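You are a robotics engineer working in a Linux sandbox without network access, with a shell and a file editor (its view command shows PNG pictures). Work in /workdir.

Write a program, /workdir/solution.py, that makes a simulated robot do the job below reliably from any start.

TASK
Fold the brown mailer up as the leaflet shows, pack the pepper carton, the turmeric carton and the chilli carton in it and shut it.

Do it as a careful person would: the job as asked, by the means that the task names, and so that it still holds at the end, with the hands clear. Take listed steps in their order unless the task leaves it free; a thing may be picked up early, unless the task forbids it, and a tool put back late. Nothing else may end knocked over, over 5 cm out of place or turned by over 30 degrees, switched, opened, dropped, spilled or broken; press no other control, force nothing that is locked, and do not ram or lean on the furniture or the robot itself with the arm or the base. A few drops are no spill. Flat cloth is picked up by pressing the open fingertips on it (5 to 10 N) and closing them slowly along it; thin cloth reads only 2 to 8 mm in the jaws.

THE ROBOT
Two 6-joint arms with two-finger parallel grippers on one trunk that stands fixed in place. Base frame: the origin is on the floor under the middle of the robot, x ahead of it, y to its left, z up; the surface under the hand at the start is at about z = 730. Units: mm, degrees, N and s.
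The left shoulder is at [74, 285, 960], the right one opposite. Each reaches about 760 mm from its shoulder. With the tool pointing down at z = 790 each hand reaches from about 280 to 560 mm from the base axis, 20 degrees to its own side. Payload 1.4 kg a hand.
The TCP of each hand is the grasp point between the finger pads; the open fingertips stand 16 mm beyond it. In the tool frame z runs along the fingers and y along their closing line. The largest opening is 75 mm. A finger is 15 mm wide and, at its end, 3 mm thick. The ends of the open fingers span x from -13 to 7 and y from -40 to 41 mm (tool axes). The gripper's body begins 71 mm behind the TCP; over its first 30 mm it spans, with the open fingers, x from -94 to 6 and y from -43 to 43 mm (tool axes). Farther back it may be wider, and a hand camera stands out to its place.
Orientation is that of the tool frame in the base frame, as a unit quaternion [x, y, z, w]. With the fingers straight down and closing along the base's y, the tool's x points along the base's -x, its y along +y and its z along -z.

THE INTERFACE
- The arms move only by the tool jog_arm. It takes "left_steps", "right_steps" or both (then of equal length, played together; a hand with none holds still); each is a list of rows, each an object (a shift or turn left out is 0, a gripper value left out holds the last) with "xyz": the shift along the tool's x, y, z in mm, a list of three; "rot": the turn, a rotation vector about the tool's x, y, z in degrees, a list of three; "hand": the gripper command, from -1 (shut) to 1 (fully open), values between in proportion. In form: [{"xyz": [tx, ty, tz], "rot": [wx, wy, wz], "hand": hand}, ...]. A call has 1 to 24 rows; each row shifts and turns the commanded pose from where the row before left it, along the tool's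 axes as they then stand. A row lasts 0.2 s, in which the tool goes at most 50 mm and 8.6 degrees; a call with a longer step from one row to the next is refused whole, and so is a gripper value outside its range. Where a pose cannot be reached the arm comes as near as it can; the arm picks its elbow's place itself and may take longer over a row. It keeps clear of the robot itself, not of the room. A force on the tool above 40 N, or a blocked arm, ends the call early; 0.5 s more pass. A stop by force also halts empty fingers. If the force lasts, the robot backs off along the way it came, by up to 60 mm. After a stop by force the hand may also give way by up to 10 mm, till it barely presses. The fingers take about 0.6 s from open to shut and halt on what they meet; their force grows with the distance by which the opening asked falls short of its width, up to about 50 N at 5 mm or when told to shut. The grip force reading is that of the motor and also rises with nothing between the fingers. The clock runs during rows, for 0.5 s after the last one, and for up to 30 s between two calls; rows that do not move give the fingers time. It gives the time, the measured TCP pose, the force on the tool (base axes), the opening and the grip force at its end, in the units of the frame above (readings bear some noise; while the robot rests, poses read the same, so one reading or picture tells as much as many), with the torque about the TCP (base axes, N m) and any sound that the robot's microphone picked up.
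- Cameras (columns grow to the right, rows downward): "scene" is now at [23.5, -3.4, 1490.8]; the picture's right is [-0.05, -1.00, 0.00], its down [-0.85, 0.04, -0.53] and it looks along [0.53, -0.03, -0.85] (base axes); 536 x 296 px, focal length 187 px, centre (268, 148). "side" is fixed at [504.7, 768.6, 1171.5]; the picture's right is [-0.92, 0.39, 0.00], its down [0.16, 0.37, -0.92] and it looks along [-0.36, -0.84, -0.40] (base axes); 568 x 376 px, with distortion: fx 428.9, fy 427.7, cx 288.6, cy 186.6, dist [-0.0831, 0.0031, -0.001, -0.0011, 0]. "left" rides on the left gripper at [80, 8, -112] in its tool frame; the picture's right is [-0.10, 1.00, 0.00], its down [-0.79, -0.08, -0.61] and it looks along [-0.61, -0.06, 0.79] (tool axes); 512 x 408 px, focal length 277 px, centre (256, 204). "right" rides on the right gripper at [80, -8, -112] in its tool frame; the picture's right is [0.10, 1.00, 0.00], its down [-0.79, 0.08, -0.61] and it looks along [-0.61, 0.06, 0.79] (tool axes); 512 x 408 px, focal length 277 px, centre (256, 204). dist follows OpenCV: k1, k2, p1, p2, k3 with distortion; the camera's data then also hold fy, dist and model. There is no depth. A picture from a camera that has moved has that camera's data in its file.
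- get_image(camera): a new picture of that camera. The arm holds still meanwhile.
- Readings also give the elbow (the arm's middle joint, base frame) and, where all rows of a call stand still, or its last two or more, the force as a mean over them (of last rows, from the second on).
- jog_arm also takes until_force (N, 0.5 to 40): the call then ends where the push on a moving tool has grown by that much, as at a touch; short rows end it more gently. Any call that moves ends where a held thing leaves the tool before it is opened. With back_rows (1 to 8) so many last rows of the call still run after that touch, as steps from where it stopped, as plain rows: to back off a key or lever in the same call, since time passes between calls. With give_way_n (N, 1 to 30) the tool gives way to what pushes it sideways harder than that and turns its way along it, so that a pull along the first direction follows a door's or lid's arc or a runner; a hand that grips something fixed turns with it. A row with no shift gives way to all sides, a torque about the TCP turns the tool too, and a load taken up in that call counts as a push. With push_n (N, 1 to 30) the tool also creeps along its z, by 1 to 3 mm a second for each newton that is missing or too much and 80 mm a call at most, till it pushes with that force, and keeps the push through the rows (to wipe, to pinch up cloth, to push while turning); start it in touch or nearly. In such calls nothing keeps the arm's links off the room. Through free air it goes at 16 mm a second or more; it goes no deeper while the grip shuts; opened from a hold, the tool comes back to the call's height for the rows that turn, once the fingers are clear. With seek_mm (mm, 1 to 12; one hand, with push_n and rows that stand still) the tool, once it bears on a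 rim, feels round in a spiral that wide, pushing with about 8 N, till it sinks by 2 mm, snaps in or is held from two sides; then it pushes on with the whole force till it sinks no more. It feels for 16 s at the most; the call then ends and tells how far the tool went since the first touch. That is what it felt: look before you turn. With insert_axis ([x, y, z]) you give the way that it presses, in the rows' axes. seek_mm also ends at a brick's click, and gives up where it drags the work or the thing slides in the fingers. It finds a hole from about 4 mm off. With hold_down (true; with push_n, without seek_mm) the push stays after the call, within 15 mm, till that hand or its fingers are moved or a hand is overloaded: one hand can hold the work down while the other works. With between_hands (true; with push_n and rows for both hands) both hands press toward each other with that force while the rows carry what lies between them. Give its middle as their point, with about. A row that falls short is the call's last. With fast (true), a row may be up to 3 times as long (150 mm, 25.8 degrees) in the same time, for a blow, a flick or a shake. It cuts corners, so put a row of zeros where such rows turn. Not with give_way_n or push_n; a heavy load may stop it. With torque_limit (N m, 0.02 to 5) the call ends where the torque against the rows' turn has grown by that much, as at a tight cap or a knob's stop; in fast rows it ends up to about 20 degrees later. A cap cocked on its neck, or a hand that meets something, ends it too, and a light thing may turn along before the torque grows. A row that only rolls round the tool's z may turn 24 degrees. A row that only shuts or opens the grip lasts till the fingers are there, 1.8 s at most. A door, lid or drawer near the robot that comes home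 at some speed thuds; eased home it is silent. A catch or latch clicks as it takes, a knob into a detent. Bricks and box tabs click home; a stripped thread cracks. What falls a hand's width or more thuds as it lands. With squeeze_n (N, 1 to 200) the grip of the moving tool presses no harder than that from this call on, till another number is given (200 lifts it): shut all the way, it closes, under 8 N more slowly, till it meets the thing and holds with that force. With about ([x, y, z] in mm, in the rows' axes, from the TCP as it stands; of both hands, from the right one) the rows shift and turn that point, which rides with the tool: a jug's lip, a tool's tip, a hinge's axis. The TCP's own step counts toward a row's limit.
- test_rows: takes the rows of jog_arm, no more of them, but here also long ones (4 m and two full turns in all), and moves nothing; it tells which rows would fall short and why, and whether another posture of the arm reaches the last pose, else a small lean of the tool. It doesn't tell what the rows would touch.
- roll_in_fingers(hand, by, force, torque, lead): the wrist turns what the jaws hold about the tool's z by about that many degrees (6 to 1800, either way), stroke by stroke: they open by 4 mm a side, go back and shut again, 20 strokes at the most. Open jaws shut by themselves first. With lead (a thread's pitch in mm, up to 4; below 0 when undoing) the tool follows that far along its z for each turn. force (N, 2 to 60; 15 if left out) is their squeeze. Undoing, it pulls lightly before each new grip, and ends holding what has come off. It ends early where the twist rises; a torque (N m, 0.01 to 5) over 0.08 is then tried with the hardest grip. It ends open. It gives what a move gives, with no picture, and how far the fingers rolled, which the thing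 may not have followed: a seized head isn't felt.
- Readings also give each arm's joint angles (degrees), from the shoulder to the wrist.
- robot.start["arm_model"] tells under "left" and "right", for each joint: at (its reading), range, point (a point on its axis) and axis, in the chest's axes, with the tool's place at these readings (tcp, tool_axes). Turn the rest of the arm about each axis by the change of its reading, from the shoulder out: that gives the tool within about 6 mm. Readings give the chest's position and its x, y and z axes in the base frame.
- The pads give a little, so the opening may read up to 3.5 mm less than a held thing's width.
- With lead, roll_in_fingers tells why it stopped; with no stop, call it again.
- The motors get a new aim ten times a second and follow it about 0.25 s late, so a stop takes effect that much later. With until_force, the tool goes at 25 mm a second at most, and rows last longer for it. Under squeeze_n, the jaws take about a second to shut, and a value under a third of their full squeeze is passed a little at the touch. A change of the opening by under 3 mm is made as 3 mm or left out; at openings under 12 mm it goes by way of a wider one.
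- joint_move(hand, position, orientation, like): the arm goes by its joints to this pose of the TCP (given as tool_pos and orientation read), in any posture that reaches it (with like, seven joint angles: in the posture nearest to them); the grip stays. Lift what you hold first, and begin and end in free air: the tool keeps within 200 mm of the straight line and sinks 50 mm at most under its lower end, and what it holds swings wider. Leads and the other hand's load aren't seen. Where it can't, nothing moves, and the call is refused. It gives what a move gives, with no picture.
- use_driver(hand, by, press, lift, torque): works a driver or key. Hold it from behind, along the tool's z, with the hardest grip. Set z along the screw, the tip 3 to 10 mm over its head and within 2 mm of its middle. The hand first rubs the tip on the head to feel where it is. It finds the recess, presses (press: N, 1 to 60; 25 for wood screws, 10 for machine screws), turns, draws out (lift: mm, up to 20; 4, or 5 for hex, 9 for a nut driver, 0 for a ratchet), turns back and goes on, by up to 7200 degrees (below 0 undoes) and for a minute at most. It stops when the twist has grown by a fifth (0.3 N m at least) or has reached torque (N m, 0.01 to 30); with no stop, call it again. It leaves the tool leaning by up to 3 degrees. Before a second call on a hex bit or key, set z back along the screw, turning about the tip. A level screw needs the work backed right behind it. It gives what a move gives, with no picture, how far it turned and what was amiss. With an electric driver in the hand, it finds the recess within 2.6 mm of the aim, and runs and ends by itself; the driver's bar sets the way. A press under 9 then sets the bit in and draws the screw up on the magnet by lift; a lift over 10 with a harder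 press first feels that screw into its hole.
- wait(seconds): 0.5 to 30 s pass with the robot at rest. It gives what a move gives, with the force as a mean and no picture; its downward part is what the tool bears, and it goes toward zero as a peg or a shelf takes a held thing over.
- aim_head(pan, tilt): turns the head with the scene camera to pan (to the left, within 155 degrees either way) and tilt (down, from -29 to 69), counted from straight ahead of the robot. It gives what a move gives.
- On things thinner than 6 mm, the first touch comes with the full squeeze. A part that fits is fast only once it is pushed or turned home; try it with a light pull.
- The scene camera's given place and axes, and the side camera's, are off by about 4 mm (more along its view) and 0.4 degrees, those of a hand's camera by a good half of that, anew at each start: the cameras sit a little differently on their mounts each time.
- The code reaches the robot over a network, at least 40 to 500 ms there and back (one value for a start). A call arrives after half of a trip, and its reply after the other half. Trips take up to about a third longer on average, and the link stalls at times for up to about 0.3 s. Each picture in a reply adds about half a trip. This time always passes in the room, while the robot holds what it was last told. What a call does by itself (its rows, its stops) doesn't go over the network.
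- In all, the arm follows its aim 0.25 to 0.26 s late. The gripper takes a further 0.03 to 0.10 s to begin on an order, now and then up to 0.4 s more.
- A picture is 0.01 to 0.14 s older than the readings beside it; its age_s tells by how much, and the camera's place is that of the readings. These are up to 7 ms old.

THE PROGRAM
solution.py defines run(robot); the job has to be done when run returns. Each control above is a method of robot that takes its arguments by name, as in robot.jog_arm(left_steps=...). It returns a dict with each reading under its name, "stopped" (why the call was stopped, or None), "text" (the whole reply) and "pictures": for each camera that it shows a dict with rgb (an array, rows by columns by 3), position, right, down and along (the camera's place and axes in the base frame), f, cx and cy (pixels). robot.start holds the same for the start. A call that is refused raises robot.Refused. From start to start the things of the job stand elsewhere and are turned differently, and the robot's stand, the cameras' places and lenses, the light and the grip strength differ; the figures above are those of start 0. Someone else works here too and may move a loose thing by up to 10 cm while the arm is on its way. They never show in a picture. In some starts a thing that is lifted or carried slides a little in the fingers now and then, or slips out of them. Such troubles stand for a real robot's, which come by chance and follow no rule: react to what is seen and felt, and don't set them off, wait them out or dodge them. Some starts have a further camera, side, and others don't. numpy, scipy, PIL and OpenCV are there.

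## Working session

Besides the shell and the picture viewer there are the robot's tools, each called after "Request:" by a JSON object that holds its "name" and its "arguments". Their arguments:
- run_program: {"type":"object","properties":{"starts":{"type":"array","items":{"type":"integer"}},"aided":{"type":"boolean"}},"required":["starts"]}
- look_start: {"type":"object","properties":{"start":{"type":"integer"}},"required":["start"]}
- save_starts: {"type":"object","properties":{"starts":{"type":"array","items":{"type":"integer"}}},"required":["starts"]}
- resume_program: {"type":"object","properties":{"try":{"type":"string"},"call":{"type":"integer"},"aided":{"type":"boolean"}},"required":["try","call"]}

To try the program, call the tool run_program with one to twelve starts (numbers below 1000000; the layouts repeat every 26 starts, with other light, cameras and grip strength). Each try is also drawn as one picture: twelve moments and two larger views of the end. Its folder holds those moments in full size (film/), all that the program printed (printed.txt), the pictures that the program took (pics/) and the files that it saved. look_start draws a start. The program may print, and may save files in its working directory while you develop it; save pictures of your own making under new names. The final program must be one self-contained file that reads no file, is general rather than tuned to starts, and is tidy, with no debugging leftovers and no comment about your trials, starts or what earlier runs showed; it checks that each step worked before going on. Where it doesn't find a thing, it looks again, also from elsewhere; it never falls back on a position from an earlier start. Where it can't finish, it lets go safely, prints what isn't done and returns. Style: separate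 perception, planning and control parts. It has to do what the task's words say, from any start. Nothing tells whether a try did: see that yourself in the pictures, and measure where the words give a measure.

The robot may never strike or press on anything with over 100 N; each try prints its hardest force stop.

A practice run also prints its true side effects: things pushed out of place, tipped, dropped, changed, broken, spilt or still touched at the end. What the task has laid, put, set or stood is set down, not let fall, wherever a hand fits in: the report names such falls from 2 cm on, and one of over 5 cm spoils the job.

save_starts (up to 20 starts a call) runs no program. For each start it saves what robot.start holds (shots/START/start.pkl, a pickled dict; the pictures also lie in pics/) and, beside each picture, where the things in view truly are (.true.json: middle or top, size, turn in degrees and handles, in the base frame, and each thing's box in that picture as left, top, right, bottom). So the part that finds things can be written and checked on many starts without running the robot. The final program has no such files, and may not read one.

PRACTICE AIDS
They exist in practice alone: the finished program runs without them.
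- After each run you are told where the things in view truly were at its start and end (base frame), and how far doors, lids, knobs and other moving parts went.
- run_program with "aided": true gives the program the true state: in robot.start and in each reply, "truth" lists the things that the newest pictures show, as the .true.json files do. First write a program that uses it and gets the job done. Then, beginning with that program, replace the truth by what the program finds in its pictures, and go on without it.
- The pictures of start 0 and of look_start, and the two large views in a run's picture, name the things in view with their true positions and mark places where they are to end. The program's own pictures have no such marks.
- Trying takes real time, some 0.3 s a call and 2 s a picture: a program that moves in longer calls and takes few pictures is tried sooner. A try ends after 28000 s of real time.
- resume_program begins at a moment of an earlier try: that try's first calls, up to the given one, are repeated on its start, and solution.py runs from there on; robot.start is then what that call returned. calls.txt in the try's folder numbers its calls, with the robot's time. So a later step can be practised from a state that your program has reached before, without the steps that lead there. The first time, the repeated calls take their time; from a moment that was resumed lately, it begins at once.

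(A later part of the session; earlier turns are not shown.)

```bash
cd /workdir && wc -l src/*.py tools/* && cat src/kin.py src/blank.py src/solid.py
```

```text
   190 src/arms.py
    58 src/blank.py
   128 src/kin.py
   109 src/pic.py
    89 src/route.py
    71 src/solid.py
    82 src/stage.py
   300 src/track.py
    69 src/world.py
   101 src/x_dev.py
   407 src/x_ops.py
    37 src/x_run.py
     8 src/x_steps.py
    33 src/x_survey.py
    43 tools/cal0.py
    14 tools/cal1.py
    24 tools/dev.py
    61 tools/flat0.py
    24 tools/fric.py
    83 tools/geo.py
     3 tools/last.sh
    13 tools/lay.py
    32 tools/lib.py
     2 tools/mk.sh
    73 tools/mock.py
    81 tools/opt.py
    17 tools/stiff.py
    24 tools/t_flat.py
    23 tools/t_fold.py
    15 tools/up.py
    13 tools/x.sh
  2227 total
from copy import copy
from dataclasses import dataclass, field, replace

import cv2
import numpy as np
from scipy.spatial import cKDTree
from scipy.spatial.transform import Rotation as Rot


def unit(v):
    v = np.asarray(v, float)
    return v / np.linalg.norm(v)


def rot(axis, deg):
    return cv2.Rodrigues(unit(axis) * np.radians(deg))[0]


def rotvec(R):
    return Rot.from_matrix(R).as_rotvec(degrees=True)


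def from_rotvec(w):
    return cv2.Rodrigues(np.radians(np.asarray(w, float)))[0]


def pose(R=np.eye(3), p=(0, 0, 0)):
    T = np.eye(4)
    T[:3, :3] = R
    T[:3, 3] = p
    return T


def inv(T):
    return pose(T[:3, :3].T, -T[:3, :3].T @ T[:3, 3])


def apply(T, pts):
    return np.asarray(pts, float) @ T[:3, :3].T + T[:3, 3]


def turn_about(point, axis, deg):
    R = rot(axis, deg)
    return pose(R, np.asarray(point, float) - R @ point)


def nudge(point, change):
    """The displacement that turns about a point by a rotation vector and then shifts."""
    R = from_rotvec(change[:3])
    return pose(R, point - R @ point + change[3:])


def wrap(deg):
    return (deg + 180.0) % 360.0 - 180.0


X, Y, Z = np.eye(3)


class Kinematics:
    """Forward and inverse kinematics of one arm, from the robot's own arm model."""
    USED = [0, 1, 3, 4, 5, 6]

    def __init__(self, model, chest):
        pick = lambda key: np.array(model[key], float)[self.USED]
        self.at, self.limits = pick('at'), pick('range')
        self.points = pick('point') + chest
        self.axes = np.array([unit(a) for a in pick('axis')])
        U, _, Vt = np.linalg.svd(np.array(model['tool_axes']).T)
        self.home = pose(U @ Vt, np.array(model['tcp']) + chest)
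        p, a = self.points, self.axes
        self.base = p[0]
        self.sign = np.sign(a[0][2])
        out = np.cross(a[1], Z)
        flat = lambda q: np.array([(q - self.base) @ out, q[2]])
        wrist = p[4] + a[4] * ((p[5] - p[4]) @ a[4])
        self.wrist = apply(inv(self.home), wrist)
        self.shoulder = flat(p[1])
        links = np.diff([flat(p[1]), flat(p[2]), flat(p[3]), flat(wrist)], axis=0)
        self.lengths = np.linalg.norm(links, axis=1)
        self.zero = np.zeros(6)
        self.zero = self.at - self.ik(self.home)

    def frames(self, q):
        """The displacement of each link from the model's posture."""
        T, out = np.eye(4), []
        for point, axis, angle in zip(self.points, self.axes, np.asarray(q) - self.at):
            T = T @ turn_about(point, axis, angle)
            out.append(T)
        return out

    def fk(self, q):
        return self.frames(q)[-1] @ self.home

    def ik(self, T):
        """Elbow-up joint angles for a tool pose, or None where it is too far."""
        R = T[:3, :3]
        w = R @ self.wrist + T[:3, 3] - self.base
        heading = np.arctan2(w[1], w[0])
        out = np.array([np.cos(heading), np.sin(heading), 0.0])
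        side = np.array([-out[1], out[0], 0.0])
        z = R[:, 2]
        pitch = np.arctan2(z @ out, z[2]) % (2 * np.pi)
        a, b, c = self.lengths
        d = np.array([w @ out - c * np.sin(pitch), w[2] + self.base[2] - c * np.cos(pitch)]) - self.shoulder
        n = np.hypot(*d)
        if not abs(a - b) < n < a + b:
            return None
        upper = np.arctan2(d[0], d[1]) - np.arccos((a * a + n * n - b * b) / (2 * a * n))
        elbow = np.pi - np.arccos((a * a + b * b - n * n) / (2 * a * b))
        swing = np.arcsin(np.clip(z @ side, -1, 1))
        straight = out * np.cos(pitch) - Z * np.sin(pitch)
        roll = np.arctan2(np.cross(straight, R[:, 0]) @ z, straight @ R[:, 0])
        q = np.degrees([self.sign * heading, upper, elbow, pitch - upper - elbow, -self.sign * swing, self.sign * roll])
        return q + self.zero

    def torques(self, q, point, force):
        """Joint torques (N m) that push with this force at this point."""
        return np.array([(T[:3, :3] @ a) @ np.cross(point - apply(T, p), force) / 1000
                         for T, p, a in zip(self.frames(q), self.points, self.axes)])

    def margin(self, q):
        """Degrees left to the nearest joint limit; far below zero out of reach."""
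        if q is None:
            return -99.0
        room = np.minimum(q - self.limits[:, 0], self.limits[:, 1] - q)
        room[2] -= 20.0
        return float(room.min())


def mirrored(points):
    return [(-u, v) for u, v in points]


def symmetric(half):
    return half + mirrored(half[::-1])


def make_panels():
    """The blank, flat: name -> (parent, hinge point, hinge axis, outline). u points right, v to the lid."""
    notch = [(10.5, -98), (9.1, -92.8), (5.2, -88.9), (0.01, -87.5)]
    tuck = [(75, 188), (75, 216), (72.3, 226), (65, 233.3), (55, 236)]
    panels = {
        'base': (None, (0, 0), X, symmetric([(85.5, -46), (85.5, 46)])),
        'front': ('base', (0, -46), -X, symmetric([(83, -46), (83, -98)] + notch)),
        'back': ('base', (0, 46), X, symmetric([(83, 46), (83, 98)])),
        'lid': ('back', (0, 98), X, symmetric([(77, 98), (77, 188)])),
        'tuck': ('lid', (0, 188), X, symmetric(tuck))}
    ear = [(83, 48.5), (121, 48.5), (125, 52), (125, 80), (96, 96), (83, 96.5)]
    wing = [(77, 101), (85, 102.5), (95, 107), (105, 116), (114, 127), (121, 138), (121, 168), (77, 183)]
    inner = [(143, -43), (192.5, -40.5), (192.5, -9), (194.5, -8), (194.5, 8), (192.5, 9), (192.5, 40.5), (143, 43)]
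    for side, s in (('R', 1), ('L', -1)):
        for name, parent, u, outline in (
                ('fear', 'front', 83, [(u, -v) for u, v in ear]), ('bear', 'back', 83, ear), ('wing', 'lid', 77, wing),
                ('outer', 'base', 85.5, [(85.5, -47), (138, -47), (138, 47), (85.5, 47)]),
                ('top', 'outer' + side, 138, [(138, -43.5), (143, -43.5), (143, 43.5), (138, 43.5)]),
                ('inner', 'top' + side, 143, inner)):
            panels[name + side] = (parent, (s * u, 0), -s * Y, outline if s > 0 else mirrored(outline))
    return {n: (p, np.array([*h, 0.0]), a, np.array([[*q, 0.0] for q in o])) for n, (p, h, a, o) in panels.items()}


PANELS = make_panels()


def panel_frames(angles):
    """Where each panel's flat outline goes in the mailer's frame at these fold angles."""
    frames = {}
    for name, (parent, hinge, axis, _) in PANELS.items():
        frames[name] = np.eye(4) if parent is None else frames[parent] @ turn_about(hinge, axis, angles.get(name, 0.0))
    return frames


def make_labels():
    image = np.full((1000, 1000), -1, np.int16)
    for k, (_, _, _, outline) in enumerate(PANELS.values()):
        cv2.fillPoly(image, [np.int32((outline[:, :2] + 250) * 32)], k, shift=4)
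    return image


LABELS = make_labels()


def panel_at(points):
    """The number of the panel at these points of the flat blank, or -1."""
    cells = np.clip(np.rint((points[..., :2] + 250) * 2), 0, 999).astype(int)
    return LABELS[cells[..., 1], cells[..., 0]]


def block(x, y, z, radius=0.0):
    """A box with rounded edges: (frame, half sizes of its core, radius)."""
    lo, hi = np.sort(np.array([x, y, z], float), axis=1).T
    return pose(np.eye(3), (lo + hi) / 2), (hi - lo) / 2 - radius, radius


def capsule(a, b, radius):
    a, b = np.asarray(a, float), np.asarray(b, float)
    z = unit(b - a)
    x = unit(np.cross(z, [0.3, 0.5, 0.8]))
    return pose(np.column_stack([x, np.cross(z, x), z]), (a + b) / 2), np.array([0, 0, np.linalg.norm(b - a) / 2]), radius


class Solids:
    """A set of rounded boxes."""

    def __init__(self, frames, halves, radii):
        self.frames, self.halves, self.radii = np.array(frames), np.array(halves), np.array(radii)
        grids = []
        for half, radius in zip(self.halves, self.radii):
            ticks = [np.linspace(-h, h, 1 + int(np.ceil(2 * h / max(25.0, radius)))) for h in half]
            grids.append(np.stack(np.meshgrid(*ticks), -1).reshape(-1, 3))
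        self.owner = np.repeat(np.arange(len(grids)), [len(g) for g in grids])
        self.grid = np.concatenate(grids)

    def placed(self, frames):
        other = copy(self)
        other.frames = frames
        return other

    def distances(self, points):
        """The distance of each point from each solid, below zero inside it."""
        local = (points[None] - self.frames[:, None, :3, 3]) @ self.frames[:, :3, :3]
        out = np.abs(local) - self.halves[:, None]
        return np.linalg.norm(np.maximum(out, 0), axis=2) + np.minimum(out.max(2), 0) - self.radii[:, None]

    def beads(self):
        """Points on the cores, with the radius around each."""
        frames = self.frames[self.owner]
        return np.einsum('nij,nj->ni', frames[:, :3, :3], self.grid) + frames[:, :3, 3], self.radii[self.owner]


class ArmShape:
    """The room that an arm takes up."""
    FINGER = [(16, 2, -9, 4), (2, -12, -16, 6), (-12, -24, -28, 11), (-24, -36, -44, 16), (-36, -51, -70, 23), (-51, -66, -80, 23)]

    def __init__(self, kin, side):
        self.kin = kin
        camera = np.array([80, -8 * side, -112])
        hand = [block((-94, 6), (-43, 43), (-101, -66), 4), capsule((-44, 0, -115), (-44, 0, -175), 30),
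                block(*np.column_stack([camera - 13, camera + 13]), 5), capsule((-20, 0, -125), camera, 5)]
        p, a = kin.points, kin.axes
        wrist = apply(kin.home, kin.wrist)
        out = unit(p[4] - wrist)
        fingers = [block((back, 7), (0, s * thick), (z0, z1)) for z0, z1, back, thick in self.FINGER for s in (-1, 1)]
        parts = [(5, kin.home @ T, half, radius) for T, half, radius in fingers + hand] + [
            (3, *capsule(wrist + 45 * out, wrist + 70 * out, 30)), (3, *capsule(p[3], wrist + 55 * out, 22)),
            (2, *capsule(p[3] - 15 * a[3], p[3] + 15 * a[3], 32)), (2, *capsule(p[2], p[3], 33))]
        self.links = [part[0] for part in parts]
        self.shut = Solids(*list(zip(*parts))[1:])
        self.spread = np.zeros_like(self.shut.frames)
        self.spread[:len(fingers), :3, 3] = np.outer([-0.5, 0.5] * len(self.FINGER), kin.home[:3, 1])

    def solids(self, q, opening, mount):
        links = mount @ np.array(self.kin.frames(q))
        return self.shut.placed(links[self.links] @ (self.shut.frames + opening * self.spread))


PLATFORM = Solids(*zip(block((-200, 162), (-430, 430), (793, 860))))
```

```bash
cd /workdir && cat src/arms.py src/world.py src/route.py src/stage.py
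```

```text
RIGHT, LEFT = 1, -1
TIP = np.array([0.0, 0.0, 16.0])


class Trouble(Exception):
    """A step that cannot be carried on as planned."""


@dataclass
class Aim:
    """Where a point of the hand shall be, how the hand is turned and opened, and how hard it pushes there."""
    point: np.ndarray
    R: np.ndarray
    tip: np.ndarray = field(default_factory=TIP.copy)
    force: np.ndarray = field(default_factory=lambda: np.zeros(3))
    opening: float = 0.0

    def pose(self):
        return pose(self.R, self.point - self.R @ self.tip)

    def moved(self, shift):
        return replace(self, point=self.point + shift, force=np.zeros(3))

    def towards(self, goal, t):
        mix = lambda a, b: a + (b - a) * t
        return Aim(mix(self.point, goal.point), self.R @ from_rotvec(t * rotvec(self.R.T @ goal.R)),
                   mix(self.tip, goal.tip), mix(self.force, goal.force), mix(self.opening, goal.opening))


class Arm:
    """One arm: its geometry as calibrated, and what it was last told."""
    STIFFNESS = np.array([280.0, 280.0, 280.0, 22.0, 20.0, 15.0])
    USUAL = np.array([10.0, 40.0, 95.0, 35.0, 75.0, 0.0])

    def __init__(self, side, start):
        self.side = side
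        self.name = 'right' if side == RIGHT else 'left'
        self.kin = Kinematics(start['arm_model'][self.name], np.array(start['chest position']))
        self.shape = ArmShape(self.kin, side)
        along, right = unit([-0.61, 0.061 * side, 0.792]), unit([0.1 * side, 1, 0])
        self.eye_design = pose(np.column_stack([right, np.cross(along, right), along]), [80, -8 * side, -111.5])
        self.set_errors(np.zeros(24))
        self.read(start)
        self.sent_opening = self.width
        self.forget()

    def set_errors(self, errors):
        """Six numbers each: the foot's pose, the joints' offsets, how these change with the angle, and the camera's seat."""
        self.errors = errors
        foot, self.zeros, self.slopes, seat = errors.reshape(4, 6)
        self.mount = nudge(self.kin.base, foot)
        self.eye = self.eye_design @ nudge(np.zeros(3), seat)

    def recalibrate(self, errors):
        """Takes a new calibration; the hand stays where it is, so its aim changes."""
        q = self.solve(replace(self.aim, force=np.zeros(3)))
        self.set_errors(errors)
        T = self.pose_at(q)
        self.aim = replace(self.aim, point=apply(T, self.aim.tip), R=T[:3, :3])

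    def swing(self, q):
        return np.sin(np.radians(q - self.USUAL))

    def offsets(self, q):
        return self.zeros + self.slopes * self.swing(q)

    def read(self, reply):
        n = self.name
        self.reading = pose(Rot.from_quat(reply[n + '_orientation']).as_matrix(), reply[n + '_tool_pos'])
        self.width = reply[n + '_gripper_width']
        self.force = np.array(reply.get(n + '_mean force', reply[n + '_contact_force']))

    def forget(self):
        """Take the measured pose for the commanded one."""
        self.command = self.reading.copy()
        self.rest_at(self.joints(), self.sent_opening)

    def rest_at(self, q, opening):
        T = self.pose_at(q)
        self.aim = Aim(apply(T, TIP), T[:3, :3], opening=opening)

    def joints(self):
        return self.kin.ik(self.reading)

    def pose_at(self, q):
        return self.mount @ self.kin.fk(q + self.offsets(q))

    def where(self, tip=None):
        """Where a point of the hand is by the readings."""
        return apply(self.pose_at(self.joints()), self.aim.tip if tip is None else tip)

    def solve(self, aim):
        """The joint command for an aim, its push included, or None out of reach."""
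        q = self.kin.ik(inv(self.mount) @ aim.pose())
        if q is None:
            return None
        if aim.force.any():
            q = q + np.degrees(self.kin.torques(q, apply(inv(self.mount), aim.point), aim.force) / self.STIFFNESS)
        return q - self.offsets(q - self.offsets(q))

    def margin(self, aim):
        return self.kin.margin(self.solve(aim))

    def solids(self, q, opening):
        return self.shape.solids(q + self.offsets(q), opening, self.mount)


class Driver:
    """Turns aims and joint paths into the robot's rows."""
    ROWS, ROW_MM, ROW_DEG = 24, 48.0, 8.3

    def __init__(self, robot):
        self.robot = robot
        self.arms = {side: Arm(side, robot.start) for side in (RIGHT, LEFT)}
        self.heard = ''

    def note(self, reply):
        for arm in self.arms.values():
            arm.read(reply)
        self.reply = reply
        self.heard += str(reply.get('heard') or '')

    def sounds(self):
        """What was heard since this was last asked."""
        heard, self.heard = self.heard, ''
        return heard

    def move(self, ways, speed=60.0, rest=0):
        """Each hand goes through its aims on straight lines; the hands pass aims of the same number together."""
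        ways = {s: w if isinstance(w, list) else [w] for s, w in ways.items()}
        count = max(map(len, ways.values()))
        ways = {s: [self.arms[s].aim] + w + w[-1:] * (count - len(w)) for s, w in ways.items()}
        paths = {s: [] for s in ways}
        for k in range(count):
            rows = max(self.rows_between(w[k], w[k + 1], speed) for w in ways.values())
            for s, w in ways.items():
                for t in np.arange(1, rows + 1) / rows:
                    aim = w[k].towards(w[k + 1], t)
                    q = self.arms[s].solve(aim)
                    if self.arms[s].kin.margin(q) < 0:
                        raise Trouble(f'the {self.arms[s].name} hand does not reach {aim.point.round()}')
                    paths[s].append((q, aim.opening))
        self.play(paths, rest)
        for s, w in ways.items():
            self.arms[s].aim = w[-1]

    @staticmethod
    def rows_between(a, b, speed):
        way = np.linalg.norm(b.point - a.point) + np.linalg.norm(b.force - a.force) + abs(b.opening - a.opening) / 3
        return max(1, int(np.ceil(max(way / (0.2 * speed), np.linalg.norm(rotvec(a.R.T @ b.R)) / 6.0) - 1e-6)))

    def play(self, paths, rest=0):
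        """Runs lists of (joint angles, opening), one entry a row or more where the step is too long."""
        count = max(map(len, paths.values())) + rest
        paths = {s: p + p[-1:] * (count - len(p)) for s, p in paths.items()}
        rows = {s: [] for s in paths}
        for k in range(count):
            poses = {s: self.arms[s].kin.fk(p[k][0]) for s, p in paths.items()}
            steps = {s: inv(self.arms[s].command) @ T for s, T in poses.items()}
            parts = 1 + int(max(max(np.linalg.norm(D[:3, 3]) / self.ROW_MM, np.linalg.norm(rotvec(D[:3, :3])) / self.ROW_DEG)
                                for D in steps.values()))
            for s, D in steps.items():
                rows[s] += self.split(self.arms[s], D, parts, paths[s][k][1], paths[s][-1][1])
                self.arms[s].command = poses[s]
        total = len(next(iter(rows.values())))
        size = int(np.ceil(total / np.ceil(total / self.ROWS)))
        for k in range(0, total, size):
            self.note(self.robot.jog_arm(**{self.arms[s].name + '_steps': r[k:k + size] for s, r in rows.items()}))
            hitch = self.reply['stopped'] or next((key for key in self.reply if 'out of reach' in key), None)
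            if hitch:
                for s in rows:
                    self.arms[s].sent_opening = self.arms[s].width
                    self.arms[s].forget()
                raise Trouble(hitch)

    @staticmethod
    def split(arm, D, parts, opening, last_opening):
        turn = rotvec(D[:3, :3]) / parts
        rows = [{'xyz': (from_rotvec(turn * k).T @ D[:3, 3] / parts).round(4).tolist(), 'rot': turn.round(5).tolist()}
                for k in range(parts)]
        change = abs(opening - arm.sent_opening)
        if change >= 3 or (change > 0.5 and opening == last_opening):
            rows[0]['hand'] = float(np.clip(opening / 37.5 - 1, -1, 1))
            arm.sent_opening = opening
        return rows

    def wait(self, seconds):
        self.note(self.robot.wait(seconds=seconds))


def panel_points(step=9.0):
    """Points spread over each panel and along its rim."""
    out = {}
    for name, (_, _, _, outline) in PANELS.items():
        rim = [a + (b - a) * t for a, b in zip(outline, np.roll(outline, -1, 0))
               for t in np.arange(0, 1, step / max(step, np.linalg.norm(b - a)))]
        lo, hi = outline.min(0), outline.max(0)
        contour = outline[:, :2].astype(np.float32)
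        grid = [(u, v, 0.0) for u in np.arange(lo[0], hi[0], 1.6 * step) for v in np.arange(lo[1], hi[1], 1.6 * step)
                if cv2.pointPolygonTest(contour, (float(u), float(v)), True) > 4]
        out[name] = np.array(rim + grid)
    return out


PANEL_POINTS = panel_points()
LOWEST = 'the lowest corner of the fingertips'
BOARD = np.array([900.0, 360.0])
CARTON = np.array([40.0, 62.0, 17.0])


class World:
    """What is known of the things on the board."""

    def __init__(self):
        self.board_z = 740.0
        self.board = pose(rot(Z, -45), [449, 53, 740])
        self.mailer = None
        self.angles = {name: 0.0 for name in PANELS if name != 'base'}
        self.cartons = {}

    def board_margin(self, points):
        """How far inside the board's edge these points are."""
        return (BOARD / 2 - np.abs((points - self.board[:2, 3]) @ self.board[:2, :2])).min(-1)

    def obstacles(self, angles=None, but=()):
        """Points on all that stands above the board, with some creases at other angles and some panels left out."""
        points = [np.zeros((0, 3))]
        if self.mailer is not None:
            frames = panel_frames({**self.angles, **(angles or {})})
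            points += [apply(self.mailer @ frames[name], p) for name, p in PANEL_POINTS.items() if name not in but]
        top = np.array([(u, v, 0.5) for u in (-0.5, 0, 0.5) for v in (-0.5, -0.17, 0.17, 0.5)]) * CARTON
        points += [apply(T, top) for name, T in self.cartons.items() if name not in but]
        points = np.concatenate(points)
        return points[points[:, 2] > self.board_z + 4]


class Hand:
    """Aims of one hand, given in a frame and written for the right hand: the left one's are mirrored in u."""

    def __init__(self, frame, side, lean=(0, 0), camera=-45.0, tip=TIP, opening=0.0):
        self.frame, self.side = frame, side
        self.usual = dict(lean=lean, camera=camera, tip=tip, opening=opening)

    def __call__(self, u, v, z, force=(0, 0, 0), **changes):
        style = {**self.usual, **changes}
        (lean_u, lean_v), s = style['lean'], self.side
        camera = style['camera'] if s == RIGHT else 180 - style['camera']
        R = from_rotvec([-lean_v, s * lean_u, 0]) @ rot(Z, camera) @ np.diag([1.0, -1.0, -1.0])
        if style['tip'] is LOWEST:
            tip = TIP + np.clip(-8 * R[2], -1, 1) * [7, 3 + style['opening'] / 2, 0]
        else:
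            tip = np.array(style['tip'], float) * [1, s, 1]
        F = self.frame[:3, :3]
        return Aim(apply(self.frame, [s * u, v, z]), F @ R, tip, F @ (np.array(force, float) * [s, 1, 1]), float(style['opening']))

    def local(self, point):
        return apply(inv(self.frame), point) * [self.side, 1, 1]


class Router:
    """Finds ways through free air, past the things on the board and the other arm."""
    ROOM = 14.0

    def __init__(self, arms, world):
        self.arms, self.world = arms, world

    def clearance(self, solids, things, other):
        """How far an arm is from the board and the things on it, and from the rest of the robot."""
        points, radii = solids.beads()
        room = min((points[:, 2] - radii).min() - self.world.board_z, solids.distances(things).min(initial=99))
        return np.array([room, min((part.distances(points) - radii).min() for part in (PLATFORM, other)) - 6])

    def steps(self, arm, stations):
        """Joint angles and openings along straight lines in joint space, a row apart."""
        path = []
        for (q0, w0), (q1, w1) in zip(stations, stations[1:]):
            poses = [arm.kin.fk(q0 + (q1 - q0) * t) for t in np.linspace(0, 1, 5)]
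            D = [inv(a) @ b for a, b in zip(poses, poses[1:])]
            rows = max(max(np.linalg.norm(d[:3, 3]) / 36, np.linalg.norm(rotvec(d[:3, :3])) / 8.0) for d in D) * 4
            rows = max(1, int(np.ceil(max(rows, np.abs(q1 - q0).max() / 12, abs(w1 - w0) / 25))))
            path += [(q0 + (q1 - q0) * t, w0 + (w1 - w0) * t) for t in np.arange(1, rows + 1) / rows]
        return path

    def candidates(self, arm, goal):
        start = arm.aim.moved(np.zeros(3))
        for height in (0, 45, 80, 125, 175, 235):
            for aside in (0, 70, 150):
                vias = []
                for aim in (start, goal):
                    lift = max(0.0, self.world.board_z + height - aim.point[2])
                    vias.append([aim.moved(lift * Z), aim.moved(lift * Z - arm.side * aside * Y)][:2 if aside else 1])
                stations = [(arm.solve(a), a.opening) for a in [start] + vias[0] + vias[1][::-1] + [goal]]
                stations = stations[:1] + [s for s in stations[1:-1] if arm.kin.margin(s[0]) > 1] + stations[-1:]
                stations = [s for k, s in enumerate(stations) if k == 0 or np.abs(s[0] - stations[k - 1][0]).max() > 0.01 or s[1] != stations[k - 1][1]]
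                yield self.steps(arm, stations) or stations

    def way(self, side, goal, other_aim):
        """The shortest free path of one arm to an aim, and how far its clearance falls short."""
        arm, mate = self.arms[side], self.arms[-side]
        if arm.margin(goal) < 0:
            raise Trouble(f'the {arm.name} hand does not reach {goal.point.round()}')
        things, other = self.world.obstacles(), mate.solids(mate.solve(other_aim), other_aim.opening)
        gap = lambda q, w: self.clearance(arm.solids(q, w), things, other)
        first = (arm.solve(arm.aim.moved(np.zeros(3))), arm.aim.opening)
        last = (arm.solve(goal), goal.opening)
        ends = [(first[0], gap(*first)), (last[0], np.maximum(gap(*last), [-99, 8]))]
        needed = lambda q: np.minimum(self.ROOM, np.minimum(*[g - 1 + 0.5 * np.abs(q - end).max() for end, g in ends]))
        best = None
        for path in sorted(self.candidates(arm, goal), key=len):
            short = 0.0
            for (q0, w0), (q1, w1) in zip([first] + path, path):
                short = max([short] + [max(needed(q) - gap(q, max(w0, w1))) for q in ((q0 + q1) / 2, q1)])
                if best and short >= best[1]:
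                    break
            if best is None or short < best[1]:
                best = (path, short)
            if short <= 0:
                break
        return best

    def together(self, paths):
        """Whether both arms keep apart when they run their paths at once."""
        at = lambda s, k: self.arms[s].solids(*paths[s][min(k, len(paths[s]) - 1)])
        gaps = []
        for k in range(max(map(len, paths.values()))):
            points, radii = at(LEFT, k).beads()
            gaps.append((at(RIGHT, k).distances(points) - radii).min())
        return min(gaps) > min(30.0, gaps[0] - 1, gaps[-1] - 1)

    def plan(self, goals):
        """A list of moves, each with the paths of one arm or both."""
        if len(goals) == 1:
            (side, goal), = goals.items()
            options = [{side: self.way(side, goal, self.arms[-side].aim)}]
        else:
            options = []
            for s in goals:
                options.append({s: self.way(s, goals[s], self.arms[-s].aim), -s: self.way(-s, goals[-s], goals[s])})
                if max(short for _, short in options[-1].values()) <= 0:
                    break
        worst = lambda option: max(short for _, short in option.values())
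        option = min(options, key=worst)
        if worst(option) > self.ROOM - 4:
            raise Trouble(f'no free way ({worst(option):.0f} mm short)')
        paths = {s: path for s, (path, _) in option.items()}
        return [paths] if len(paths) == 2 and self.together(paths) else [{s: p} for s, p in paths.items()]


@dataclass
class Key:
    """An aim of the working hand, and the crease angles to expect when it is there."""
    aim: Aim
    angles: dict = field(default_factory=dict)


def climb(score, start, steps, rounds=3):
    """Pattern search for the highest score."""
    best, value, steps = np.array(start, float), score(start), np.array(steps, float)
    for _ in range(rounds):
        better = True
        while better:
            better = False
            for move in np.concatenate([np.diag(steps), -np.diag(steps)]):
                if move.any() and (trial := score(best + move)) > value + 0.05:
                    best, value, better = best + move, trial, True
        steps /= 2
    return best, value


class Stager:
    """Picks how the hands lean and turn, so that they keep clear of the mailer, the robot and each other."""
    AMPLE = 18.0
    TIPS = 6

    def __init__(self, arms, world):
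        self.arms, self.world = arms, world

    def room(self, side, aim, points, radii=0.0, free=0):
        """The least clearance of an arm at an aim; the first `free` solids of its fingers may touch the points."""
        arm = self.arms[side]
        q = arm.solve(replace(aim, force=np.zeros(3)))
        margin = arm.kin.margin(q)
        if margin < -20:
            return margin
        solids = arm.solids(q, aim.opening)
        beads, sizes = solids.beads()
        floor = (beads[:, 2] - sizes)[solids.owner >= self.TIPS].min() - self.world.board_z + 4
        gaps = [1.5 * margin, floor, (PLATFORM.distances(beads) - sizes).min() - 8]
        if len(points):
            each = (solids.distances(points) - radii).min(1)
            each[:self.TIPS] += 5
            gaps.append(each[free:].min())
        return min(gaps)

    def swept(self, side, keys):
        """Points and radii that cover a working hand and the mailer during a stroke."""
        arm, angles, parts = self.arms[side], {}, []
        for key in keys:
            angles.update(key.angles)
            beads, sizes = arm.solids(arm.solve(key.aim), key.aim.opening).beads()
            points = self.world.obstacles(angles)
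            parts += [np.column_stack([beads, sizes + 6]), np.column_stack([points, np.ones(len(points))])]
        cloud = np.concatenate(parts)
        _, first = np.unique((cloud / 8).round(), axis=0, return_index=True)
        return cloud[first, :3], cloud[first, 3]

    def holder(self, side, keys, spot, reach):
        """A hand, with its place, that presses the card down within `reach` of a spot while the other one works."""
        points, radii = self.swept(-side, keys)

        def hand(x):
            return Hand(self.world.mailer, side, x[2:4], x[4], LOWEST)

        def score(x):
            if (np.abs(x[:2] - np.array(spot)) > reach).any() or np.hypot(*x[2:4]) > 46:
                return -999.0
            aim = hand(x)(x[0], x[1], 1)
            room = min(self.room(side, aim, points, radii), 2 * self.arms[side].margin(aim.moved(-30 * aim.R[:, 2])))
            return min(room, self.AMPLE) + 0.05 * min(room, 40) - 0.04 * np.hypot(*x[2:4]) - 0.02 * np.abs(x[:2] - spot).sum()

        seeds = [np.array([*spot, *lean, camera]) for lean in ((10, -10), (35, -15), (38, 5), (15, -35), (25, 20))
                 for camera in range(-150, 61, 35)]
        seeds = sorted(seeds, key=score)[-3:]
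        x, value = max((climb(score, seed, [8, 8, 8, 8, 16]) for seed in seeds), key=lambda found: found[1])
        if value < 2:
            raise Trouble('no room to hold the mailer down')
        self.chosen = x, value
        return hand(x), x[:2]
```

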